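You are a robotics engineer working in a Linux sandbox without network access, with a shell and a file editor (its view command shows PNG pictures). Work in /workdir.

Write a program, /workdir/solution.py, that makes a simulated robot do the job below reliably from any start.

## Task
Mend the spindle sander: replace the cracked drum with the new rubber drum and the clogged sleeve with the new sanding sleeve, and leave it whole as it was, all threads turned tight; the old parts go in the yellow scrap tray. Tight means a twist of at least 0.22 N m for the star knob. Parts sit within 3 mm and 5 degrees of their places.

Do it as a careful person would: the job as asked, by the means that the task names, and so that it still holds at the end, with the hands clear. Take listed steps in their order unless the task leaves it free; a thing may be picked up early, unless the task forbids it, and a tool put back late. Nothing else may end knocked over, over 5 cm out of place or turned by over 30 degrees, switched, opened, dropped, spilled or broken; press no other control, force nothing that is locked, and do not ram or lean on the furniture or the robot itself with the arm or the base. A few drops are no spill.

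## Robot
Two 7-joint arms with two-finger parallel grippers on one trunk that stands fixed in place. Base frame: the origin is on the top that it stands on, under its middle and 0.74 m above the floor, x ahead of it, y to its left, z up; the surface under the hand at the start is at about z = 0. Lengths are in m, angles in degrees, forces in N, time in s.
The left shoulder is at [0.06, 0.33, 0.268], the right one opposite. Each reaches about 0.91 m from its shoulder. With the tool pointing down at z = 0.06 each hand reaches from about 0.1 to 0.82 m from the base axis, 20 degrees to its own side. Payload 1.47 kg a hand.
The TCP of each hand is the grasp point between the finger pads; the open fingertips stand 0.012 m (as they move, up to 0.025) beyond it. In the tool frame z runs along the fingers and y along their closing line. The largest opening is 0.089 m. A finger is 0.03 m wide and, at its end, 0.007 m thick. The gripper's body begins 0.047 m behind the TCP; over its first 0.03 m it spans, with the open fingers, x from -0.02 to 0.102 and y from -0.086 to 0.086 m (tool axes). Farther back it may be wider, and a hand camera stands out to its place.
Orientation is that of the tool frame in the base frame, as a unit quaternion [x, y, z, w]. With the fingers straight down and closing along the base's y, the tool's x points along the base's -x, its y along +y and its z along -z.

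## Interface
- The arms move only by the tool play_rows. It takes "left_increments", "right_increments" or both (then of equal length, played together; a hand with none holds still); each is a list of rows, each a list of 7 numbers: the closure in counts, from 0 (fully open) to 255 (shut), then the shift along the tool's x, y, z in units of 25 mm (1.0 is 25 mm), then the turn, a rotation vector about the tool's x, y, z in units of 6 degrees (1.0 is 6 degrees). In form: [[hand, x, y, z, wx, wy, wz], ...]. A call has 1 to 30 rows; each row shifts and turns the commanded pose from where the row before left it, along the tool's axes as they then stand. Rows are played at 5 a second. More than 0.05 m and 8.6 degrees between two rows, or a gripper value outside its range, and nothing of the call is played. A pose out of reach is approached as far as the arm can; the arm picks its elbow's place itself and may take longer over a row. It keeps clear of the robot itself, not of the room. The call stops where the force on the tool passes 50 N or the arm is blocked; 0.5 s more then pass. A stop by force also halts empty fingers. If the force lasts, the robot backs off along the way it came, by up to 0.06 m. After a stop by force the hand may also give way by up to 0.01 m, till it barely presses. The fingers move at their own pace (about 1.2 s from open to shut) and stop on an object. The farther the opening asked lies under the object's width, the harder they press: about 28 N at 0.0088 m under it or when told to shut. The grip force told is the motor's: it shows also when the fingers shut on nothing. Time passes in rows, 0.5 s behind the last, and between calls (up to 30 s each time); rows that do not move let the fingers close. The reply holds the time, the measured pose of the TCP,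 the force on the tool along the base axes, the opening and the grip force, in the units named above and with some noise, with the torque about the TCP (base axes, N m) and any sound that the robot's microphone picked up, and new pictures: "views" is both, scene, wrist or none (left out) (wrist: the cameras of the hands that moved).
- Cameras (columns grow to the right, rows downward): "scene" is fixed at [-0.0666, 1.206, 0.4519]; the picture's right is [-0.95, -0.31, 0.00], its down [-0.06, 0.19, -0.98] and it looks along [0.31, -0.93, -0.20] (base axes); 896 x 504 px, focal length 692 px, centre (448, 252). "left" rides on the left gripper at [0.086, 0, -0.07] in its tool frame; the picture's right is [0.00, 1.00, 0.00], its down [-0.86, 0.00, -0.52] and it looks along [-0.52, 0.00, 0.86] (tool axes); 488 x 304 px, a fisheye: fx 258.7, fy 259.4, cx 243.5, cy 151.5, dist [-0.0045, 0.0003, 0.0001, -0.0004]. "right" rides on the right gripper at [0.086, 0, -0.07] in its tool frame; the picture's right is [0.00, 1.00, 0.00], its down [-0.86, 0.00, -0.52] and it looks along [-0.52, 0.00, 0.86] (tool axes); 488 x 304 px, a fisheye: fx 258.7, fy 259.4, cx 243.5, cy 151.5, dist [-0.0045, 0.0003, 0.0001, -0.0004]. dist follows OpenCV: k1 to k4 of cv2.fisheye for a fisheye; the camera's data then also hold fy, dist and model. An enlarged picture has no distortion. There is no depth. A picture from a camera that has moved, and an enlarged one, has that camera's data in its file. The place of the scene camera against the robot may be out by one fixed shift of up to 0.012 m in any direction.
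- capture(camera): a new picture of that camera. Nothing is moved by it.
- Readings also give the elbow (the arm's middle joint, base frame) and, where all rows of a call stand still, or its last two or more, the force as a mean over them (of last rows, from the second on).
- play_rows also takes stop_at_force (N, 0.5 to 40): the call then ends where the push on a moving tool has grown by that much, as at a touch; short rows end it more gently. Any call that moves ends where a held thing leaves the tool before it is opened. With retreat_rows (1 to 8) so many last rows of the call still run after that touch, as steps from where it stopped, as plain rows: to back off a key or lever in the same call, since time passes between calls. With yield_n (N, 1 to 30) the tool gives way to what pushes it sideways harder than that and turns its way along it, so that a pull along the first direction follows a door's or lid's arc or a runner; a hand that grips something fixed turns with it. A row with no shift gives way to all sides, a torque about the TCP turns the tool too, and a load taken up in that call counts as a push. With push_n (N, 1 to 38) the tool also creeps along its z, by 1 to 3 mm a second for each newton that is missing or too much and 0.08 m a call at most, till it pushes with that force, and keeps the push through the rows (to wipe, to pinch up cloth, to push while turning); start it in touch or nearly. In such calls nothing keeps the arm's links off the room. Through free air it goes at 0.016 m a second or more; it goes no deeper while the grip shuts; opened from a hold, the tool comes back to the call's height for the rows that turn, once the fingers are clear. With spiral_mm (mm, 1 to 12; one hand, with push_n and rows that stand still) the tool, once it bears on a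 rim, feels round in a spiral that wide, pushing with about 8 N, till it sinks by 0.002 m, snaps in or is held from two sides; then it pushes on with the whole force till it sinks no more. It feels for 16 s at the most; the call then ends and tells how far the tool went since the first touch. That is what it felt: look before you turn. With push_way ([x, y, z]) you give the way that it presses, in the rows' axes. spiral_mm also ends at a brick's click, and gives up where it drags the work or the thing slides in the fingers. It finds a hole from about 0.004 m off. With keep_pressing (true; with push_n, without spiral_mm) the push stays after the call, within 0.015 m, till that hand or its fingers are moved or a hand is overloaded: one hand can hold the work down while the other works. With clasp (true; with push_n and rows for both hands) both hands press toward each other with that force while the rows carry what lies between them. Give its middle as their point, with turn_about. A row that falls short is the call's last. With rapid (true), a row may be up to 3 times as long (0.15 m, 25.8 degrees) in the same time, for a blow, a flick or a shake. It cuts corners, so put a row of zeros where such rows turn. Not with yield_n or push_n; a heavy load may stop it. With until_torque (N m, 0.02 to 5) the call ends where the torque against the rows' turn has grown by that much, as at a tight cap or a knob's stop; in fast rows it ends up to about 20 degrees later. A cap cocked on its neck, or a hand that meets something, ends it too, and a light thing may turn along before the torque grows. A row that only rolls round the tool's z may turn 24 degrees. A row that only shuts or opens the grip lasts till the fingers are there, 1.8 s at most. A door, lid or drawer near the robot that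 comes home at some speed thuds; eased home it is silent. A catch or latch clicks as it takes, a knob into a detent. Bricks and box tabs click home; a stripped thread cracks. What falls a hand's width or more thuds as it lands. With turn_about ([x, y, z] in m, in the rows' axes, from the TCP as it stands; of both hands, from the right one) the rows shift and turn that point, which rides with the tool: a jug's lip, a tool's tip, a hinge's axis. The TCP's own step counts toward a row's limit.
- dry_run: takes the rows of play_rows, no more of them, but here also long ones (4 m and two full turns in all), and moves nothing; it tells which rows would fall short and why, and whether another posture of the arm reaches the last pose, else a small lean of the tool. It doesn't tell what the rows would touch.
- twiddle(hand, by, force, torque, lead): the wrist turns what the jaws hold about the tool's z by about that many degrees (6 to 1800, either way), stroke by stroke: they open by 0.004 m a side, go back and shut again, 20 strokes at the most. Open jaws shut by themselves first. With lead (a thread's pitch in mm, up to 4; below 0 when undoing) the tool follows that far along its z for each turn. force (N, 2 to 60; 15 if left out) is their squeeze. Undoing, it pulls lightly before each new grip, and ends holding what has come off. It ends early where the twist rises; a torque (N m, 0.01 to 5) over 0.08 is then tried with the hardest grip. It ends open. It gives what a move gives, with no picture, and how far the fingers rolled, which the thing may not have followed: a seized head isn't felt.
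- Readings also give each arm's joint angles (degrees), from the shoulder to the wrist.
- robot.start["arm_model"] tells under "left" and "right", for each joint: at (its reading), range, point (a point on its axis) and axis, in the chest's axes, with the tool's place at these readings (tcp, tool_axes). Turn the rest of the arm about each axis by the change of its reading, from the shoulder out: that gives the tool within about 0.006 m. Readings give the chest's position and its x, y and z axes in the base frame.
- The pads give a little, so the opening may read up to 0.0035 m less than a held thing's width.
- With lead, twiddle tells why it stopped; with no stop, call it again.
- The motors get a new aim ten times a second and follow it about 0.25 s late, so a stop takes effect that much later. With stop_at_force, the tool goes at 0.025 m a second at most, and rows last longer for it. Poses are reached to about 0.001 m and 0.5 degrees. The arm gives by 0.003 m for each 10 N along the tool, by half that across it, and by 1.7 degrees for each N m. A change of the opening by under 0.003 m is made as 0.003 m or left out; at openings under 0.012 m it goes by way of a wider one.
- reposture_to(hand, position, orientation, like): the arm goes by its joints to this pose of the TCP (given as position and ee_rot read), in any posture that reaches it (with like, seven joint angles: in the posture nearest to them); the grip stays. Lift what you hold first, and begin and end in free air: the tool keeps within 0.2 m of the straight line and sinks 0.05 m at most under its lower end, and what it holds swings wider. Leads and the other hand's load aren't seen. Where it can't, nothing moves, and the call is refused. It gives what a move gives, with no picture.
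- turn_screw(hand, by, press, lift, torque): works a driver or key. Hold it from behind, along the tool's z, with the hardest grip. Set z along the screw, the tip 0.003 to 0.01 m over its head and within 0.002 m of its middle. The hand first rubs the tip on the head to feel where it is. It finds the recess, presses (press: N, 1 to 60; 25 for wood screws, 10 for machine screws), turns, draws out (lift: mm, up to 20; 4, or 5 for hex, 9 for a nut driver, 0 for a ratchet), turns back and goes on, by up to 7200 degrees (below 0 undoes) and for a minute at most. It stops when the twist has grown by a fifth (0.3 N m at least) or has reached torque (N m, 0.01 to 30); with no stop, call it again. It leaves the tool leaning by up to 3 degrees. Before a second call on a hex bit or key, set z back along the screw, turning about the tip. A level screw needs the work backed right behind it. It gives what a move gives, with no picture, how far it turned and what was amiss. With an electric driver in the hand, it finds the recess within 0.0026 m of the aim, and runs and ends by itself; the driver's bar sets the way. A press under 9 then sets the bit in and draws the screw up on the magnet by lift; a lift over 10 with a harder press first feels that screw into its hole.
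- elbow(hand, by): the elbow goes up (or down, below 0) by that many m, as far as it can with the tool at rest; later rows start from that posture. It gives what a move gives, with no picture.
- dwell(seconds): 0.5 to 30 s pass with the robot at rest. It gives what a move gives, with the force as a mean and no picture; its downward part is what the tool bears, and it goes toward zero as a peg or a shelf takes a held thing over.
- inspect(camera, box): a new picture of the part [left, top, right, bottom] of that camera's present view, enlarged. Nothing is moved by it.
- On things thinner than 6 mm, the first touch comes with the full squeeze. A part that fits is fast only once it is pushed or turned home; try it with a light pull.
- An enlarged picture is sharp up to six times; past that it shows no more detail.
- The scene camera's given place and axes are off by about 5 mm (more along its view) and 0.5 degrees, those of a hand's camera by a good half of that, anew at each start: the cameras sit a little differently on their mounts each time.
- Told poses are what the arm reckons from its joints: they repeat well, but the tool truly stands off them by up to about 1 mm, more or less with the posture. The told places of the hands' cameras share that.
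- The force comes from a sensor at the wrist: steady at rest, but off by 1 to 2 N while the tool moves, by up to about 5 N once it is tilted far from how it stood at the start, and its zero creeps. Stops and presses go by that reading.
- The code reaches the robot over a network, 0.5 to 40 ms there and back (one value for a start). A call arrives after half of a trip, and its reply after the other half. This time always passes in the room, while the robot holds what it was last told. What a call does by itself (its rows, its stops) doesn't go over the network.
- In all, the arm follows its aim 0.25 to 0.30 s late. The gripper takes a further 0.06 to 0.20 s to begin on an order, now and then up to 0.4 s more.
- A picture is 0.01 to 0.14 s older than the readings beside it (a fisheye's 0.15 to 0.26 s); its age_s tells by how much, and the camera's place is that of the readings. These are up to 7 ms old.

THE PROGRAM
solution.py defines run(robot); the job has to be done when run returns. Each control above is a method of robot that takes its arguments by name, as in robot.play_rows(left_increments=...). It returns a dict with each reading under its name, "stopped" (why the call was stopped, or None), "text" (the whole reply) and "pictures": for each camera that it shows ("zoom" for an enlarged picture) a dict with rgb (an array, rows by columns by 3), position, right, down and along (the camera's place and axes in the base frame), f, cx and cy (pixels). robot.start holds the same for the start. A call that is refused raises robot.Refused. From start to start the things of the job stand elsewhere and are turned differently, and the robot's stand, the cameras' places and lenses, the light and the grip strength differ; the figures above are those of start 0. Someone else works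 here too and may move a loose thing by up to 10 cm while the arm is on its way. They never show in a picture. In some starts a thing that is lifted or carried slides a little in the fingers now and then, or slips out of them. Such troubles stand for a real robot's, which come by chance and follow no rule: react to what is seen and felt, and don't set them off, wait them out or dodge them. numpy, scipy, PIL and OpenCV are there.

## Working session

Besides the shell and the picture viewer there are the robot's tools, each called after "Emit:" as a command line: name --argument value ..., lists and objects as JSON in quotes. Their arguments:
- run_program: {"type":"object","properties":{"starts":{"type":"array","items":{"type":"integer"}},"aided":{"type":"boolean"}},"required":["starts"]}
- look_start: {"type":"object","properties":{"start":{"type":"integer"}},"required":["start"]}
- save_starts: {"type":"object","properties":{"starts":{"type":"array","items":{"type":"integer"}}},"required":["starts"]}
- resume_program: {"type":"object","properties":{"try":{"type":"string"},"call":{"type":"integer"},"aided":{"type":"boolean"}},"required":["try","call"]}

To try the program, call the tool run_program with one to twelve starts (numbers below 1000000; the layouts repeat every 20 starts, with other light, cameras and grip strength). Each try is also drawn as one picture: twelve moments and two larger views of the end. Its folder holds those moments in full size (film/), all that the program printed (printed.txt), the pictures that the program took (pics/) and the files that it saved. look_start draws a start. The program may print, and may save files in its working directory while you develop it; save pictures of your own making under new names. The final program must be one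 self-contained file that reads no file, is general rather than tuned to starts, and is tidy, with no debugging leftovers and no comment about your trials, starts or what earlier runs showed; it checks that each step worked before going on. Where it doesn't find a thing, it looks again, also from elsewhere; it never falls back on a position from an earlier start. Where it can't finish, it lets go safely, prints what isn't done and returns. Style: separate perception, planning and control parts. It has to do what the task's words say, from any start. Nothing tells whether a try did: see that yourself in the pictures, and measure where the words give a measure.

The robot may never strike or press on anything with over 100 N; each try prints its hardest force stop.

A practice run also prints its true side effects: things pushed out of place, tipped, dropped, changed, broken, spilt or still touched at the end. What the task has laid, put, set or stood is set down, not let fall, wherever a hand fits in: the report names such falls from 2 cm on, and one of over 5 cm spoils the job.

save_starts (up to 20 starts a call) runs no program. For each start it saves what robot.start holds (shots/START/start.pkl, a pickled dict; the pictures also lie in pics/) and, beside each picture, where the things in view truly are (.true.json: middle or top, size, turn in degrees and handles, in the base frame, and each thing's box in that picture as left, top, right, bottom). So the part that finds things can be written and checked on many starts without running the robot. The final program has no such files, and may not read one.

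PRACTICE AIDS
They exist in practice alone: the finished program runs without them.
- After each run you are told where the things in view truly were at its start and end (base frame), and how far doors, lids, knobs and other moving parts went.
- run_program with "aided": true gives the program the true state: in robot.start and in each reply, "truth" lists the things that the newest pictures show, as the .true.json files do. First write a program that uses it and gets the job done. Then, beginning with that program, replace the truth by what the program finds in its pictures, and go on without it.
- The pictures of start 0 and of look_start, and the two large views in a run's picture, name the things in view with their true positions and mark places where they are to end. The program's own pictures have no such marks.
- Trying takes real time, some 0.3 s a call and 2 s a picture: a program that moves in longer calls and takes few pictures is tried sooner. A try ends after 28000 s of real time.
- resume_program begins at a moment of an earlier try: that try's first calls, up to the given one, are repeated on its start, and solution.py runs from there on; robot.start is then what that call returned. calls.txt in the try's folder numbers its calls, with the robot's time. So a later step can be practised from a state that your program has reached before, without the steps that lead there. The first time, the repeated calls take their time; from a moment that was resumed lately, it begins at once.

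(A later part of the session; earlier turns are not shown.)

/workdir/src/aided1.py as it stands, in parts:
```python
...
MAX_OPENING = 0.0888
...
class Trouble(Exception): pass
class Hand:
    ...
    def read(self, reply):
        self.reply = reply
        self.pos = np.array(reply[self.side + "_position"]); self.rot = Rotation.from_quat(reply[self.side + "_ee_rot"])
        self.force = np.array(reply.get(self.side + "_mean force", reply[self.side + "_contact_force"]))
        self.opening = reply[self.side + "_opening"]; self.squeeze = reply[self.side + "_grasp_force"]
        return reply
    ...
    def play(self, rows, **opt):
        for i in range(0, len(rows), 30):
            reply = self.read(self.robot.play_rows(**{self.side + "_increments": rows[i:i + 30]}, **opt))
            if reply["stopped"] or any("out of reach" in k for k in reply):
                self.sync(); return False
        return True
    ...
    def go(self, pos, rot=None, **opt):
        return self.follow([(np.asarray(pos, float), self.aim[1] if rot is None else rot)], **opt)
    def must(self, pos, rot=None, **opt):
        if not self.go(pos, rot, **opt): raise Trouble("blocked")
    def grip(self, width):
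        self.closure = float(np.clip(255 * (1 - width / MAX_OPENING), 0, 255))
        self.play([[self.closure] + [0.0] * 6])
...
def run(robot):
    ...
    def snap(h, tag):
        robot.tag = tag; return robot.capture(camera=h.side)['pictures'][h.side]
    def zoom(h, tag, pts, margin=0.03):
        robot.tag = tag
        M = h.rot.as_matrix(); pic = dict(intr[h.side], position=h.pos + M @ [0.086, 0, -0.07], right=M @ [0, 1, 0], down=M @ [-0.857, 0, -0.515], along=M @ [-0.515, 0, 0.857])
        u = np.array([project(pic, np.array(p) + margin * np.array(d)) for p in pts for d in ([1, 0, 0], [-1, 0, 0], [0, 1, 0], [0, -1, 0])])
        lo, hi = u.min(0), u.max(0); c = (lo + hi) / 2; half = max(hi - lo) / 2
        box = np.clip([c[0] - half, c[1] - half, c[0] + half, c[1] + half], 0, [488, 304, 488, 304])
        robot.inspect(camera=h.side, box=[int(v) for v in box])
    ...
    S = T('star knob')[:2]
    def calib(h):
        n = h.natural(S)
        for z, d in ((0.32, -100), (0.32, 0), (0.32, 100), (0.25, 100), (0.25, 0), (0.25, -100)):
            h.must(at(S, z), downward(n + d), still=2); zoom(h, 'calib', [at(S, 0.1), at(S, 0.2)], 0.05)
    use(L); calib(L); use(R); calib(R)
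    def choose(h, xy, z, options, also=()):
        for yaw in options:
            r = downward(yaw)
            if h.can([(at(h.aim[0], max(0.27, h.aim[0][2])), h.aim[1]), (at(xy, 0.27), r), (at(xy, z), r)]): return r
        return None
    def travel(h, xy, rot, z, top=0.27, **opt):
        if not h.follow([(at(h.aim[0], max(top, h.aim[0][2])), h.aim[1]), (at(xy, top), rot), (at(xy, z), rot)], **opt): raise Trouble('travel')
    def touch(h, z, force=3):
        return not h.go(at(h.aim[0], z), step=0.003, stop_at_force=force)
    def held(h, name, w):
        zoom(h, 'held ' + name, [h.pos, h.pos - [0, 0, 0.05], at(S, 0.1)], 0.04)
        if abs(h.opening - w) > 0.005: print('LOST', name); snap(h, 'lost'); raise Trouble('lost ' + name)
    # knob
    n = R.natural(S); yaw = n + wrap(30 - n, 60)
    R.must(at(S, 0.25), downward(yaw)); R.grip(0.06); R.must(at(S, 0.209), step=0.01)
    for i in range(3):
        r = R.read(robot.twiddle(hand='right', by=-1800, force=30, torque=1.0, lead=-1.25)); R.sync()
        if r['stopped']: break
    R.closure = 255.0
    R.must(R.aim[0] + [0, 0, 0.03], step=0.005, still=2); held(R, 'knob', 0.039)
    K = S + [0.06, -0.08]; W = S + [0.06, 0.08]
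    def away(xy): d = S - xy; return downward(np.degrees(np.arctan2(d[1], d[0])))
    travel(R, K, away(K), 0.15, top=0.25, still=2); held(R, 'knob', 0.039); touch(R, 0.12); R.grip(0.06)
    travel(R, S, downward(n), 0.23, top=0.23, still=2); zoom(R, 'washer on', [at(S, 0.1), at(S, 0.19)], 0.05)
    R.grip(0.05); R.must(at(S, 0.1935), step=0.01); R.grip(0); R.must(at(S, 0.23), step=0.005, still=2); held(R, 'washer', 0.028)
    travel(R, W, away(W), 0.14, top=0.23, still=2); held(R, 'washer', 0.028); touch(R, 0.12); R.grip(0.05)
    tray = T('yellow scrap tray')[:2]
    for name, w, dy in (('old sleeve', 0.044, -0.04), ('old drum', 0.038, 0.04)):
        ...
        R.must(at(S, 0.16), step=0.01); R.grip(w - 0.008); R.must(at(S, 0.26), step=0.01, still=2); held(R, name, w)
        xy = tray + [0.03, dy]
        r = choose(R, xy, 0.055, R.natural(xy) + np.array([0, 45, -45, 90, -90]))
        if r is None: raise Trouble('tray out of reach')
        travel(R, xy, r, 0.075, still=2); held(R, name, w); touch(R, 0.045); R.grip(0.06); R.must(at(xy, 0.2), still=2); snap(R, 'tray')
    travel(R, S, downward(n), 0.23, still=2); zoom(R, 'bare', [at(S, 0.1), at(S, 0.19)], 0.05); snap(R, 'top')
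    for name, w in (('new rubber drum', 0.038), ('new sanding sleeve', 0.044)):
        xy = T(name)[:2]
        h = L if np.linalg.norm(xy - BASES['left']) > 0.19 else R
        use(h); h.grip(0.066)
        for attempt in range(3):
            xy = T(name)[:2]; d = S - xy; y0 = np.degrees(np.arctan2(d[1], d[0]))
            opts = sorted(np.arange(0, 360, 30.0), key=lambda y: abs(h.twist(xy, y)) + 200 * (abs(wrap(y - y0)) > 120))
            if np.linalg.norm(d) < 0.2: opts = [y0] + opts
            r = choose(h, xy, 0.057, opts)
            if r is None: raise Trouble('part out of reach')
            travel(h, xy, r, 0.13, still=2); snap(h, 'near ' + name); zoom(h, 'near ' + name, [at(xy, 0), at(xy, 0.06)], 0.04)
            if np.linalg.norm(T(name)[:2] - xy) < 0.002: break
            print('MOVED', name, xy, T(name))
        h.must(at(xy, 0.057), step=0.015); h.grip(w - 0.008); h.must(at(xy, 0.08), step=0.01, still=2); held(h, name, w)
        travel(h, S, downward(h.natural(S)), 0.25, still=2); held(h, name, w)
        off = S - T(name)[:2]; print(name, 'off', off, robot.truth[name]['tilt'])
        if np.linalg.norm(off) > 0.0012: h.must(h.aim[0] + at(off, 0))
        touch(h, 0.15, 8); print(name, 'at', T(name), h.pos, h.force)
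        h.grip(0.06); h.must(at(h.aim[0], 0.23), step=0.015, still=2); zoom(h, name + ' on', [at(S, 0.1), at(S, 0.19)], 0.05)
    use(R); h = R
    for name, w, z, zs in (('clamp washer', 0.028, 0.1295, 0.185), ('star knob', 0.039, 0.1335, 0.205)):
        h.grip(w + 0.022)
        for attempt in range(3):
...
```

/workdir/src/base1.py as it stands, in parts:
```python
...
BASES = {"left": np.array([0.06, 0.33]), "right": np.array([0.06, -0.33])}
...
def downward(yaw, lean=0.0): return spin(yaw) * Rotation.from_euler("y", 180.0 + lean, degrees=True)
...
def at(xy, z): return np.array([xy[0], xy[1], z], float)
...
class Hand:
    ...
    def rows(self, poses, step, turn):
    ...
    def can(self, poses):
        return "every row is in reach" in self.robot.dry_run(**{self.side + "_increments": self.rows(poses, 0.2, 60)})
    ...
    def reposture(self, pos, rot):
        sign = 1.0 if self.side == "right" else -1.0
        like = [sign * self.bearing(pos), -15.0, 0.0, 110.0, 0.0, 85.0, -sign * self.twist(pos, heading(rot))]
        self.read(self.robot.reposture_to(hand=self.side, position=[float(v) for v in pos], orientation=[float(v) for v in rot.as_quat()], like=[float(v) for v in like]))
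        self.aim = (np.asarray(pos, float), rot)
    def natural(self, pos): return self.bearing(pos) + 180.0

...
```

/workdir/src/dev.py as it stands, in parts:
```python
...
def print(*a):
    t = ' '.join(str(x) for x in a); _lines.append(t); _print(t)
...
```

Emit:
resume_program --try "008_start0" --call 41 --aided true

```text
start 0: the program ran to its end; ended at 379 s after 115 calls; force stops 0; side effects: none; picture: runs/010_start0/film.png
truly, at the start (base frame, m): new rubber drum middle [0.224, 0.23, 0.03], turned -46.0 degrees; new sanding sleeve middle [0.341, 0.322, 0.03], turned -59.0 degrees; clamp washer middle [0.265, 0.03, 0.17], turned -90.0 degrees; star knob middle [0.265, 0.03, 0.189], turned -90.0 degrees; clogged sleeve middle [0.265, 0.03, 0.134], turned -90.0 degrees; yellow scrap tray top [0.27, -0.225, 0.004], turned -90.0 degrees; leaflet middle [0.53, -0.147, 0.133], turned -103.0 degrees; spindle sander middle [0.27, 0.03, 0.093], turned -90.0 degrees; yellow scrap tray middle [0.27, -0.225, 0.018], turned -90.0 degrees
truly, at the end (base frame, m): new rubber drum middle [0.224, 0.23, 0.03], turned -46.0 degrees; new sanding sleeve middle [0.341, 0.322, 0.03], turned -59.0 degrees; clamp washer middle [0.265, 0.03, 0.17], turned -90.0 degrees; star knob middle [0.265, 0.03, 0.189], turned 68.0 degrees; clogged sleeve middle [0.265, 0.03, 0.134], turned -90.0 degrees; yellow scrap tray top [0.27, -0.225, 0.004], turned -90.0 degrees; spindle sander middle [0.27, 0.03, 0.093], turned -90.0 degrees; yellow scrap tray middle [0.27, -0.225, 0.018], turned -90.0 degrees; leaflet middle [0.53, -0.147, 0.133], turned -103.0 degrees
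2.5, -9.4, 7.6, 130.0, 1.5, 59.5, -121.1] ([0.265, 0.03, 0.191], 118.0, 0) None
turn t 247.0 [0.2657 0.0287 0.2094] [ 3.  -2.8  0.5] [0.01, 0.03, 0.03] 0.0397 [34.8, -10.3, 24.3, 130.2, 4.7, 59.3, 116.8] ([0.265, 0.03, 0.191], -122.0, 0) None
back t 253.5 [0.2636 0.0299 0.2089] [ 0.1  -0.11  0.32] [-0.05, 0.03, -0.04] 0.0397 [51.9, -9.5, 8.3, 130.4, 1.5, 59.0, -120.9] ([0.265, 0.03, 0.191], -122.0, 0) None
turn t 256.9 [0.2658 0.0285 0.208 ] [ 4.7 -2.1  0.1] [0.01, -0.07, 0.03] 0.0397 [34.5, -10.3, 24.6, 130.4, 4.8, 59.1, 116.4] ([0.265, 0.03, 0.19], -2.0, 0) None
back t 263.1 [0.2642 0.0298 0.2082] [ 0.19 -0.56  0.58] [-0.01, 0.04, -0.01] 0.0397 [51.7, -9.3, 8.4, 130.3, 1.7, 59.1, -121.1] ([0.265, 0.03, 0.19], -2.0, 0) None
turn t 266.8 [0.2657 0.0289 0.2076] [1.1 0.2 0.1] [-0.04, 0.04, -0.1] 0.0397 [34.6, -10.2, 24.5, 130.5, 4.8, 58.9, 115.3] ([0.265, 0.03, 0.189], 119.0, 0) stopped in row 10 (right hand): the torque grew by the amount asked; the commanded pose is now the measured one
tw 0.25 {'fingers rolled': 9.0, 'strokes': 2, 'heard': None} t 279.7 [0.2654 0.0289 0.2075] [ 0.07 -0.05 -0.03] [0.02, 0.03, 0.0] 0.0579 [32.6, -10.4, 26.5, 130.4, 5.2, 59.1, 132.9] ([0.265, 0.03, 0.189], 102.0, 0) the twist at the wrist rose to the torque asked for
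tw 0.35 {'fingers rolled': 1.0, 'strokes': 2, 'heard': None} t 300.6 [0.2652 0.0294 0.208 ] [ 0.18 -0.02  0.09] [0.01, 0.04, 0.01] 0.0579 [36.3, -10.2, 22.9, 130.5, 4.6, 58.8, 81.0] ([0.265, 0.03, 0.189], 94.0, 0) the twist at the wrist rose to the torque asked for
tw 0.5 {'fingers rolled': 1.0, 'strokes': 2, 'heard': None} t 314.1 [0.2651 0.0295 0.2079] [-0.1  -0.03  0.14] [0.02, 0.01, 0.0] 0.0579 [35.4, -10.1, 23.8, 130.3, 4.8, 59.0, 87.3] ([0.265, 0.03, 0.189], 88.0, 0) the twist at the wrist rose to the torque asked for
tw 0.7 {'fingers rolled': 0.0, 'strokes': 2, 'heard': None} t 327.4 [0.2647 0.0301 0.2078] [ 0.02 -0.04  0.14] [-0.02, 0.01, 0.0] 0.0579 [34.3, -10.2, 25.0, 130.4, 5.1, 58.9, 97.4] ([0.265, 0.03, 0.189], 77.0, 0) the twist at the wrist rose to the torque asked for
tw 1.0 {'fingers rolled': 90.0, 'strokes': 4, 'heard': None} t 362.9 [0.2657 0.0295 0.2072] [0.04 0.03 0.16] [-0.01, 0.0, -0.01] 0.0584 [30.9, -10.4, 27.9, 130.4, 6.0, 59.0, 110.2] ([0.265, 0.03, 0.189], 69.0, 0) None
tw 1.5 {'fingers rolled': 90.0, 'strokes': 2, 'heard': None} t 379.5 [0.2654 0.0298 0.2073] [-0.03 -0.22 -0.07] [0.0, 0.01, 0.0] 0.0589 [27.1, -11.1, 31.6, 130.7, 7.1, 58.7, 137.2] ([0.265, 0.03, 0.189], 68.0, 0) None
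```

```bash
cd /workdir/runs/010_start0; head -62 printed.txt | cut -c1-210 | awk 'NR<12 || NR>24'
```

```text
back t 78.0 [0.2649 0.0299 0.2095] [-0.2  0.   0.1] [0.01, -0.04, 0.0] 0.052 [53.3, -9.4, 6.7, 130.2, 1.3, 59.1, 89.3] ([0.265, 0.03, 0.189], -90.0, 0) None
grip t 80.3 [0.2647 0.0298 0.2095] [-0.18 -0.17  0.21] [0.0, -0.04, 0.01] 0.0392 [53.4, -9.4, 6.7, 130.2, 1.3, 59.1, 89.3] ([0.265, 0.03, 0.189], -90.0, 0) None
break t 81.1 [0.2647 0.0298 0.2096] [-0.1 -0.1  0.1] [0.02, -0.02, -0.08] 0.0392 [53.6, -9.4, 6.4, 130.2, 1.3, 59.1, 84.4] ([0.265, 0.03, 0.189], -85.0, 0) None
break t 81.9 [0.2647 0.0298 0.2096] [-0.4 -0.3  0.3] [0.02, -0.02, -0.07] 0.0392 [53.9, -9.3, 6.2, 130.2, 1.2, 59.1, 79.6] ([0.265, 0.03, 0.189], -80.0, 0) None
break t 82.7 [0.2647 0.0298 0.2096] [-0.1 -0.2  0.2] [-0.01, -0.03, -0.05] 0.0392 [54.2, -9.3, 5.9, 130.2, 1.2, 59.2, 74.3] ([0.265, 0.03, 0.189], -75.0, 0) None
break t 83.4 [0.2647 0.0297 0.2096] [ 0.  -0.2  0.3] [0.0, 0.0, -0.03] 0.0392 [54.4, -9.3, 5.7, 130.2, 1.1, 59.2, 69.2] ([0.265, 0.03, 0.189], -70.0, 0) None
turn t 86.0 [0.2653 0.03   0.2102] [-0.5 -0.7  2.6] [-0.01, 0.01, -0.05] 0.0392 [71.0, -9.5, -10.2, 130.1, -2.1, 59.2, -148.2] ([0.265, 0.03, 0.19], 150.0, 0) None
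pull False t 87.2 [0.2653 0.03   0.2102] [0.2 0.2 0. ] [0.0, 0.0, 0.03] 0.0392 [70.9, -9.5, -10.1, 130.1, -2.1, 59.2, -148.1] ([0.265, 0.03, 0.19], 150.0, 0) stopped in row 2 (right hand): the force on the tool
back t 91.8 [0.2645 0.0301 0.2097] [ 0.1 -0.1 -0.3] [0.04, 0.03, 0.01] 0.052 [53.2, -9.5, 6.8, 130.4, 1.5, 58.9, 89.2] ([0.265, 0.03, 0.19], 150.0, 0) None
turn t 96.4 [0.2655 0.0299 0.2107] [2.4 0.9 1. ] [-0.03, -0.27, -0.02] 0.0392 [70.8, -9.5, -10.0, 130.0, -2.1, 59.3, -148.1] ([0.265, 0.03, 0.191], 30.0, 0) None
pull False t 97.6 [0.2655 0.0299 0.2107] [1.1 0.2 0.3] [0.0, -0.05, 0.02] 0.0392 [70.7, -9.5, -9.9, 130.0, -2.1, 59.3, -148.1] ([0.265, 0.03, 0.191], 30.0, 0) stopped in row 2 (right hand): the force on the too
turn t 146.0 [0.2662 0.0304 0.2148] [6.9 3.2 0.4] [-0.32, -0.07, -0.03] 0.0397 [69.2, -9.6, -8.6, 129.5, -1.7, 59.9, -148.6] ([0.265, 0.03, 0.195], 151.0, 0) None
pull False t 147.1 [0.2662 0.0304 0.2148] [0.9 0.8 0.2] [-0.03, 0.01, 0.03] 0.0397 [69.2, -9.6, -8.5, 129.5, -1.7, 59.9, -148.8] ([0.265, 0.03, 0.195], 151.0, 0) stopped in row 2 (right hand): the force on the 
back t 151.6 [0.265  0.0298 0.2146] [ 0.2  0.1 -0.1] [-0.01, 0.02, 0.01] 0.052 [50.8, -9.8, 9.1, 129.8, 1.8, 59.9, 88.9] ([0.265, 0.03, 0.195], 151.0, 0) None
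turn t 156.2 [0.2653 0.0299 0.2154] [-0.5 -0.9  2.7] [-0.01, 0.02, -0.04] 0.0397 [69.4, -9.6, -8.7, 129.3, -1.6, 60.3, -148.7] ([0.265, 0.03, 0.196], 32.0, 0) None
pull False t 157.3 [0.2653 0.0299 0.2154] [0.1 0.1 0. ] [0.01, 0.02, -0.01] 0.0397 [69.3, -9.6, -8.6, 129.3, -1.6, 60.3, -148.6] ([0.265, 0.03, 0.196], 32.0, 0) stopped in row 2 (right hand): the force on the t
back t 161.9 [0.2649 0.0301 0.215 ] [-0.1  0.   0.1] [0.01, 0.0, -0.01] 0.052 [51.1, -9.8, 8.9, 129.6, 1.7, 60.0, 88.9] ([0.265, 0.03, 0.196], 32.0, 0) None
turn t 166.2 [0.2653 0.0299 0.2159] [ 2.2  1.4 -0.2] [-0.02, 0.0, -0.03] 0.0397 [69.5, -9.8, -8.8, 129.5, -1.8, 60.2, -148.4] ([0.265, 0.03, 0.196], -88.0, 0) None
pull False t 167.4 [0.2653 0.0299 0.2159] [ 0.3  0.  -0.1] [0.02, 0.02, 0.01] 0.0397 [69.5, -9.8, -8.7, 129.5, -1.8, 60.2, -148.6] ([0.265, 0.03, 0.196], -88.0, 0) stopped in row 2 (right hand): the force on th
back t 171.9 [0.2643 0.0298 0.2161] [0.1 0.1 0.2] [-0.01, 0.03, 0.0] 0.052 [50.7, -10.0, 9.2, 129.7, 1.8, 60.0, 89.2] ([0.265, 0.03, 0.196], -88.0, 0) None
turn t 176.5 [0.2652 0.0301 0.2162] [2.7 0.8 0. ] [0.01, -0.04, -0.01] 0.0397 [69.5, -9.9, -8.6, 129.6, -2.1, 60.0, -148.3] ([0.265, 0.03, 0.197], 152.0, 0) None
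pull True t 177.5 [0.2642 0.0296 0.2203] [ 0.1 -0.1 -0.1] [0.02, 0.04, 0.01] 0.0397 [69.5, -10.2, -8.5, 129.2, -2.0, 60.8, -148.2] ([0.263, 0.03, 0.201], 152.0, 0) None
touch t 183.2 [0.2656 0.0299 0.2156] [0.7 0.  0.7] [-0.03, -0.01, -0.03] 0.0397 [66.1, -9.5, -5.6, 129.3, -1.1, 60.4, -119.2] ([0.265, 0.03, 0.196], 122.0, 0) stopped in row 7 (right hand): the force on the too
press t 183.9 [0.2655 0.0299 0.2156] [ 2.5 -1.9  2.3] [-0.06, -0.01, -0.01] 0.0397 [66.1, -9.5, -5.6, 129.3, -1.1, 60.4, -119.1] ([0.265, 0.03, 0.196], 122.0, 0) None
turn t 186.9 [0.2649 0.0301 0.2148] [ 3.5  1.9 -1.2] [0.0, 0.04, 0.04] 0.0397 [47.7, -9.9, 12.2, 129.6, 2.2, 60.0, 118.3] ([0.265, 0.03, 0.196], -118.0, 0) None
back t 194.0 [0.2641 0.0298 0.2136] [-0.02 -0.27  0.23] [-0.02, 0.03, -0.01] 0.0397 [61.6, -9.5, -1.1, 129.6, -0.1, 60.1, -119.8] ([0.265, 0.03, 0.196], -118.0, 0) None
turn t 197.3 [0.2656 0.0288 0.2127] [ 5.  -2.3  0. ] [-0.16, -0.11, 0.03] 0.0397 [43.5, -10.2, 16.1, 130.1, 2.9, 59.5, 118.0] ([0.265, 0.03, 0.195], 1.0, 0) None
back t 204.3 [0.2637 0.0296 0.2132] [-0.02 -0.14  0.33] [-0.01, -0.01, -0.01] 0.0392 [58.3, -9.5, 2.0, 129.7, 0.5, 60.0, -120.2] ([0.265, 0.03, 0.195], 1.0, 0) None
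turn t 207.7 [0.266  0.0285 0.2123] [ 4.4 -2.1  0. ] [-0.22, -0.05, 0.02] 0.0392 [40.2, -10.2, 19.2, 130.0, 3.6, 59.7, 117.6] ([0.265, 0.03, 0.194], 120.0, 0) None
back t 214.0 [0.2641 0.0298 0.2122] [ 0.15 -0.55  0.33] [-0.01, 0.05, -0.01] 0.0392 [56.0, -9.5, 4.2, 129.9, 0.9, 59.7, -120.6] ([0.265, 0.03, 0.194], 120.0, 0) None
turn t 217.0 [0.2659 0.0288 0.2114] [ 4.2 -2.6  0.1] [-0.13, -0.06, 0.0] 0.0392 [38.5, -10.2, 20.9, 130.0, 4.0, 59.6, 117.2] ([0.265, 0.03, 0.193], -120.0, 0) None
back t 223.4 [0.2638 0.0298 0.2113] [ 0.07 -0.92  0.46] [-0.01, 0.02, 0.0] 0.0392 [54.5, -9.5, 5.7, 129.9, 1.0, 59.6, -120.6] ([0.265, 0.03, 0.193], -121.0, 0) None
turn t 226.8 [0.2656 0.0286 0.2107] [ 4.1 -1.9  0.1] [0.0, -0.08, 0.02] 0.0392 [37.0, -10.4, 22.2, 130.3, 4.3, 59.3, 116.8] ([0.265, 0.03, 0.192], -1.0, 0) None
back t 233.1 [0.2639 0.0298 0.2108] [-0.01 -0.95  0.48] [-0.03, 0.02, 0.0] 0.0397 [53.4, -9.5, 6.9, 130.0, 1.2, 59.5, -120.7] ([0.265, 0.03, 0.192], -1.0, 0) None
turn t 236.5 [0.2658 0.0286 0.2097] [ 4.4 -1.9  0.1] [0.02, -0.04, 0.02] 0.0397 [35.4, -10.4, 23.8, 130.3, 4.6, 59.3, 116.8] ([0.265, 0.03, 0.191], 119.0, 0) None
back t 243.4 [0.264  0.0298 0.2102] [ 0.04 -0.25  0.25] [0.02, 0.02, -0.02] 0.0397 [52.5, -9.4, 7.6, 130.0, 1.5, 59.5, -121.1] ([0.265, 0.03, 0.191], 118.0, 0) None
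turn t 247.0 [0.2657 0.0287 0.2094] [ 3.  -2.8  0.5] [0.01, 0.03, 0.03] 0.0397 [34.8, -10.3, 24.3, 130.2, 4.7, 59.3, 116.8] ([0.265, 0.03, 0.191], -122.0, 0) None
back t 253.5 [0.2636 0.0299 0.2089] [ 0.1  -0.11  0.32] [-0.05, 0.03, -0.04] 0.0397 [51.9, -9.5, 8.3, 130.4, 1.5, 59.0, -120.9] ([0.265, 0.03, 0.191], -122.0, 0) None
turn t 256.9 [0.2658 0.0285 0.208 ] [ 4.7 -2.1  0.1] [0.01, -0.07, 0.03] 0.0397 [34.5, -10.3, 24.6, 130.4, 4.8, 59.1, 116.4] ([0.265, 0.03, 0.19], -2.0, 0) None
back t 263.1 [0.2642 0.0298 0.2082] [ 0.19 -0.56  0.58] [-0.01, 0.04, -0.01] 0.0397 [51.7, -9.3, 8.4, 130.3, 1.7, 59.1, -121.1] ([0.265, 0.03, 0.19], -2.0, 0) None
turn t 266.8 [0.2657 0.0289 0.2076] [1.1 0.2 0.1] [-0.04, 0.04, -0.1] 0.0397 [34.6, -10.2, 24.5, 130.5, 4.8, 58.9, 115.3] ([0.265, 0.03, 0.189], 119.0, 0) stopped in row 10 (right hand): the torque grew by the 
tw 0.25 {'fingers rolled': 9.0, 'strokes': 2, 'heard': None} t 279.7 [0.2654 0.0289 0.2075] [ 0.07 -0.05 -0.03] [0.02, 0.03, 0.0] 0.0579 [32.6, -10.4, 26.5, 130.4, 5.2, 59.1, 132.9] ([0.265, 0.03, 0.189], 102.0
tw 0.35 {'fingers rolled': 1.0, 'strokes': 2, 'heard': None} t 300.6 [0.2652 0.0294 0.208 ] [ 0.18 -0.02  0.09] [0.01, 0.04, 0.01] 0.0579 [36.3, -10.2, 22.9, 130.5, 4.6, 58.8, 81.0] ([0.265, 0.03, 0.189], 94.0,
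tw 0.5 {'fingers rolled': 1.0, 'strokes': 2, 'heard': None} t 314.1 [0.2651 0.0295 0.2079] [-0.1  -0.03  0.14] [0.02, 0.01, 0.0] 0.0579 [35.4, -10.1, 23.8, 130.3, 4.8, 59.0, 87.3] ([0.265, 0.03, 0.189], 88.0, 0
tw 0.7 {'fingers rolled': 0.0, 'strokes': 2, 'heard': None} t 327.4 [0.2647 0.0301 0.2078] [ 0.02 -0.04  0.14] [-0.02, 0.01, 0.0] 0.0579 [34.3, -10.2, 25.0, 130.4, 5.1, 58.9, 97.4] ([0.265, 0.03, 0.189], 77.0, 
tw 1.0 {'fingers rolled': 90.0, 'strokes': 4, 'heard': None} t 362.9 [0.2657 0.0295 0.2072] [0.04 0.03 0.16] [-0.01, 0.0, -0.01] 0.0584 [30.9, -10.4, 27.9, 130.4, 6.0, 59.0, 110.2] ([0.265, 0.03, 0.189], 69.0, 
tw 1.5 {'fingers rolled': 90.0, 'strokes': 2, 'heard': None} t 379.5 [0.2654 0.0298 0.2073] [-0.03 -0.22 -0.07] [0.0, 0.01, 0.0] 0.0589 [27.1, -11.1, 31.6, 130.7, 7.1, 58.7, 137.2] ([0.265, 0.03, 0.189], 68.0, 
```

```bash
cd /workdir/src; cat > exp.py <<'E'
def run(robot):
    L,R=Hand(robot,'left'),Hand(robot,'right')
    p=np.array([0.3,0.0,0.33]); 
    for az in (0,45,90,125):
        a=np.radians(az); q=at(BASES['left']+(0.33 if az else 0.42)*np.array([np.cos(a),np.sin(a)]),0.42)
        try: L.reposture(q,downward(L.natural(q)))
        except robot.Refused as e: print('refused',az,e); continue
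        if az==0: R.reposture(p,downward(R.natural(p)))
        print('park',az,L.reply['left_joint angles'])
        for xy in ((0.163,0.256),(0.182,0.276),(0.199,0.302),(0.107,0.194),(0.082,0.139),(0.13,0.23),(0.19,0.34)):
            s=''
            for tw in range(-150,151,30):
                r=downward(R.natural(xy)+tw)
                s+='#' if R.can([(at(xy,0.27),r),(at(xy,0.057),r)]) else '.'
            print('  R',xy,s)
    robot.capture(camera='scene')
    q=at(BASES['right']+0.33*np.array([0,-1]),0.42); R.reposture(q,downward(R.natural(q)))
    L.reposture(np.array([0.3,0.15,0.33]),downward(L.natural([0.3,0.15])))
    for xy in ((0.163,0.256),(0.199,0.302),(0.159,0.204),(0.21,0.236),(0.082,0.139),(0.213,0.219),(0.235,-0.285),(0.30,-0.36)):
        s=''
        for tw in range(-150,151,30):
            r=downward(L.natural(xy)+tw)
            s+='#' if L.can([(at(xy,0.27),r),(at(xy,0.057),r)]) else '.'
        print('  L',xy,round(float(np.linalg.norm(np.array(xy)-BASES['left'])),3),s)
    robot.capture(camera='scene')
E
cat base1.py exp.py dev.py > ../solution.py
```

```text
(no output)
```

Emit:
run_program --starts '[10]' --aided true

```text
start 10: the program ran to its end; ended at 19 s after 405 calls; force stops 0; side effects: none; picture: runs/011_start10/film.png
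truly, at the start (base frame, m): new rubber drum middle [0.363, 0.388, 0.03], turned -111.0 degrees; new sanding sleeve middle [0.275, 0.362, 0.03], turned -60.0 degrees; clamp washer middle [0.215, 0.13, 0.17], turned -90.0 degrees; star knob middle [0.215, 0.13, 0.189], turned -90.0 degrees; clogged sleeve middle [0.215, 0.13, 0.134], turned -90.0 degrees; yellow scrap tray top [0.22, -0.125, 0.004], turned -90.0 degrees; spindle sander middle [0.22, 0.13, 0.093], turned -90.0 degrees; leaflet middle [0.505, -0.103, 0.133], turned -91.0 degrees
truly, at the end (base frame, m): new rubber drum middle [0.363, 0.388, 0.03], turned -111.0 degrees; new sanding sleeve middle [0.275, 0.362, 0.03], turned -60.0 degrees; clamp washer middle [0.215, 0.13, 0.17], turned -90.0 degrees; star knob middle [0.215, 0.13, 0.189], turned -90.0 degrees; clogged sleeve middle [0.215, 0.13, 0.134], turned -90.0 degrees; yellow scrap tray top [0.22, -0.125, 0.004], turned -90.0 degrees; spindle sander middle [0.22, 0.13, 0.093], turned -90.0 degrees; leaflet middle [0.505, -0.103, 0.133], turned -91.0 degrees; long side board middle [0.185, -0.706, 0.031], turned 0.0 degrees; long side board middle [0.185, -0.752, 0.031], turned 0.0 degrees; yellow scrap tray middle [0.22, -0.125, 0.018], turned -90.0 degrees; long side board middle [0.185, -0.798, 0.031], turned 0.0 degrees; long board holder middle [0.185, -0.775, 0.01], turned -90.0 degrees; long side board middle [0.185, -0.844, 0.031], turned 0.0 degrees
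park 0 [2.2, -8.5, -1.9, 94.5, -0.4, 94.2, 0.5]
  R (0.163, 0.256) ...........
  R (0.182, 0.276) .###.......
  R (0.199, 0.302) .####.....#
  R (0.107, 0.194) ...........
  R (0.082, 0.139) .#..#......
  R (0.13, 0.23) ...........
  R (0.19, 0.34) ...........
park 45 [-43.4, -25.7, -1.2, 109.8, -0.4, 95.6, 0.4]
  R (0.163, 0.256) ...........
  R (0.182, 0.276) ...........
  R (0.199, 0.302) ...........
  R (0.107, 0.194) ...........
  R (0.082, 0.139) ...........
  R (0.13, 0.23) ...........
  R (0.19, 0.34) ...........
park 90 [-86.7, -25.6, -2.3, 109.8, -1.1, 95.8, 1.1]
  R (0.163, 0.256) ...........
  R (0.182, 0.276) ...........
  R (0.199, 0.302) ...........
  R (0.107, 0.194) ...........
  R (0.082, 0.139) ...........
  R (0.13, 0.23) ...........
  R (0.19, 0.34) ...........
park 125 [-120.6, -25.5, -3.0, 109.6, -1.4, 96.0, 1.8]
  R (0.163, 0.256) ...........
  R (0.182, 0.276) ...........
  R (0.199, 0.302) ...........
  R (0.107, 0.194) ...........
  R (0.082, 0.139) #####..####
  R (0.13, 0.23) ...........
  R (0.19, 0.34) ...........
  L (0.163, 0.256) 0.127 ...........
  L (0.199, 0.302) 0.142 ...........
  L (0.159, 0.204) 0.16 ...........
  L (0.21, 0.236) 0.177 #########..
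  L (0.082, 0.139) 0.192 ###########
  L (0.213, 0.219) 0.189 ###########
  L (0.235, -0.285) 0.639 ...........
  L (0.3, -0.36) 0.731 ...........
```

```bash
cd /workdir/src; cat > exp.py <<'E'
def run(robot):
    L,R=Hand(robot,'left'),Hand(robot,'right')
    q=at(BASES['right']+0.36*np.array([0.7,-0.7]),0.42); R.reposture(q,downward(R.natural(q)))
    L.reposture(np.array([0.33,0.2,0.33]),downward(L.natural([0.33,0.2])))
    def why(h,poses):
        r=robot.dry_run(**{h.side+'_increments':h.rows(poses,0.2,60)})
        if 'every row is in reach' in r: return '#'
        t=r['text']; return 'b' if "robot's body" in t else 'o' if 'other arm' in t else 'j' if 'joint' in t else '?'
    for rad in (0.11,0.127,0.145,0.165):
      xy=BASES['left']+rad*np.array([np.cos(-0.6),np.sin(-0.6)])
      for lean in (-10,-20,-30,20):
        s=''
        for tw in ((-60,-30,0,30,60) if lean<0 else (-170,-140,140,170)):
            r=downward(L.natural(xy)+tw,lean); out=BASES['left']+0.22*np.array([np.cos(-0.6),np.sin(-0.6)])
            s+=why(L,[(at(out,0.27),r),(at(xy,0.12),r),(at(xy,0.057),r)])
        print('  L',rad,lean,s, np.round(downward(L.natural(xy),lean).apply([0,0,1]),2))
    for az,rad in ((170,0.45),(-10,0.55)):
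        a=np.radians(az); q=at(BASES['left']+rad*np.array([np.cos(a),np.sin(a)]),0.45)
        if az>0:
            for b in (45,110):
                m=at(BASES['left']+0.35*np.array([np.cos(np.radians(b)),np.sin(np.radians(b))]),0.45); L.reposture(m,downward(L.natural(m)))
        else: break
        try: L.reposture(q,downward(L.natural(q)))
        except robot.Refused as e: print('refused',az,e); continue
        p=np.array([0.3,0.0,0.33]); R.reposture(p,downward(R.natural(p)))
        print('park',az,L.reply['left_joint angles'])
        for xy in ((0.163,0.256),(0.182,0.276),(0.199,0.302),(0.107,0.194),(0.082,0.139),(0.13,0.23),(0.19,0.34)):
            s=''
            for tw in range(-150,151,30):
                r=downward(R.natural(xy)+tw)
                s+=why(R,[(at(xy,0.27),r),(at(xy,0.057),r)])
            print('  R',xy,s)
E
cat base1.py exp.py dev.py > ../solution.py
```

```text
(no output)
```

Emit:
run_program --starts '[10]' --aided true

```text
start 10: the program ran to its end; ended at 16 s after 159 calls; force stops 0; side effects: none; picture: runs/012_start10/film.png
truly, at the start (base frame, m): new rubber drum middle [0.363, 0.388, 0.03], turned -111.0 degrees; new sanding sleeve middle [0.275, 0.362, 0.03], turned -60.0 degrees; clamp washer middle [0.215, 0.13, 0.17], turned -90.0 degrees; star knob middle [0.215, 0.13, 0.189], turned -90.0 degrees; clogged sleeve middle [0.215, 0.13, 0.134], turned -90.0 degrees; yellow scrap tray top [0.22, -0.125, 0.004], turned -90.0 degrees; spindle sander middle [0.22, 0.13, 0.093], turned -90.0 degrees; leaflet middle [0.505, -0.103, 0.133], turned -91.0 degrees
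truly, at the end (base frame, m): new rubber drum middle [0.363, 0.388, 0.03], turned -111.0 degrees; new sanding sleeve middle [0.275, 0.362, 0.03], turned -60.0 degrees; clamp washer middle [0.215, 0.13, 0.17], turned -90.0 degrees; star knob middle [0.215, 0.13, 0.189], turned -90.0 degrees; clogged sleeve middle [0.215, 0.13, 0.134], turned -90.0 degrees; yellow scrap tray top [0.22, -0.125, 0.004], turned -90.0 degrees; spindle sander middle [0.22, 0.13, 0.093], turned -90.0 degrees; leaflet middle [0.505, -0.103, 0.133], turned -91.0 degrees; yellow scrap tray middle [0.22, -0.125, 0.018], turned -90.0 degrees
  L 0.11 -10 bjjbb [-0.14  0.1  -0.98]
  L 0.11 -20 b##bb [-0.28  0.19 -0.94]
  L 0.11 -30 b##bb [-0.41  0.28 -0.87]
  L 0.11 20 bbbb [ 0.28 -0.19 -0.94]
  L 0.127 -10 b###b [-0.14  0.1  -0.98]
  L 0.127 -20 b###b [-0.28  0.19 -0.94]
  L 0.127 -30 b###b [-0.41  0.28 -0.87]
  L 0.127 20 b##b [ 0.28 -0.19 -0.94]
  L 0.145 -10 ##### [-0.14  0.1  -0.98]
  L 0.145 -20 ##### [-0.28  0.19 -0.94]
  L 0.145 -30 ##### [-0.41  0.28 -0.87]
  L 0.145 20 #### [ 0.28 -0.19 -0.94]
  L 0.165 -10 ##### [-0.14  0.1  -0.98]
  L 0.165 -20 ##### [-0.28  0.19 -0.94]
  L 0.165 -30 ##### [-0.41  0.28 -0.87]
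  L 0.165 20 #### [ 0.28 -0.19 -0.94]
park 170 [-158.4, -0.6, -11.6, 80.7, -0.1, 99.9, -0.1]
  R (0.163, 0.256) #oooooooooo
  R (0.182, 0.276) ####ooooooo
  R (0.199, 0.302) o###ooooooo
  R (0.107, 0.194) ##oo#ooooo#
  R (0.082, 0.139) ###########
  R (0.13, 0.23) ooooooooooo
  R (0.19, 0.34) ?oo?oo?oooo
```

```bash
cd /workdir/src; python3 - <<'E'
s=open('aided1.py').read()
# own strokes
a=s.index("    for i in range(3):\n        r = R.read(robot.twiddle(hand='right', by=-1800"); b=s.index("    R.closure = 255.0")
s=s[:a]+'''    def cnt(w): return 255 * (1 - w / MAX_OPENING)
    def roll(c, deg): n = int(np.ceil(abs(deg) / 24)); return [[c, 0, 0, 0, 0, 0, deg / n / 6]] * n
    z = 0.209; R.closure = cnt(0.05); R.must(at(S, z), downward(yaw - 120))
    for i in range(14):
        R.play([[cnt(0.029)] + [0.0] * 6] + roll(cnt(0.029), -240)); R.closure = cnt(0.029); R.aim = (R.aim[0], downward(yaw + 120)); z += 0.00083
        if i >= 8 and R.go(at(S, z + 0.004), step=0.004, stop_at_force=4): break
        R.closure = cnt(0.05)
        R.play([[cnt(0.05)] + [0.0] * 6] + R.rows([(at(S, z), downward(yaw + 120))], 0.01, 8) + roll(cnt(0.05), 240)); R.aim = (at(S, z), downward(yaw - 120))
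'''+s[b:]
s=s.replace("    R.closure = 255.0\n","")
s=s.replace("h = L if np.linalg.norm(xy - BASES['left']) > 0.19 else R","h = L")
s=s.replace('''            r = choose(h, xy, 0.057, opts)
''','''            lean = 0 if np.linalg.norm(xy - BASES['left']) > 0.18 else -10 if np.linalg.norm(xy - BASES['left']) > 0.126 else -20
            if lean: opts = h.natural(xy) + np.array([0, -30, 30])
            r = choose(h, xy, 0.057, opts, lean)
''')
s=s.replace("def choose(h, xy, z, options, also=()):","def choose(h, xy, z, options, lean=0):").replace("            r = downward(yaw)\n            if h.can","            r = downward(yaw, lean)\n            if h.can")
s=s.replace("travel(h, S, downward(h.natural(S)), 0.25, still=2); held(h, name, w)","travel(h, S, downward(h.natural(S), lean), 0.25, still=2); held(h, name, w)")
s=s.replace("h.grip(w - 0.008); h.must(at(xy, 0.08)","h.grip(w - (0.0055 if 'sleeve' in name else 0.008)); h.must(at(xy, 0.08)")
a=s.index("    for i in range(3):\n        r = R.read(robot.twiddle(hand='right', by=1800")
s=s[:a]+"    R.grip(0.06); R.must(at(R.aim[0], 0.25), step=0.01, still=2); zoom(R, 'knob on', [at(S, 0.1), at(S, 0.2)], 0.05)\n"
s=s.replace("print('LOST', name); snap(h, 'lost'); raise Trouble('lost ' + name)","print('LOST', name); snap(h, 'lost'); h.go(at(h.aim[0], 0.33)); snap(h, 'lost'); robot.capture(camera='scene'); raise Trouble('lost ' + name)")
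s=s.replace("    def calib(h):\n        n = h.natural(S)\n        for z, d in ((0.32, -100), (0.32, 0), (0.32, 100), (0.25, 100), (0.25, 0), (0.25, -100)):","    def calib(h):\n        n = h.natural(S)\n        for z, d in ((0.33, -90), (0.33, 90), (0.25, 90), (0.25, 0), (0.25, -90)):")
open('aided2.py','w').write(s)
E
cat aided2.py dev.py > ../solution.py; python3 -m py_compile ../solution.py
```

```text
(no output)
```

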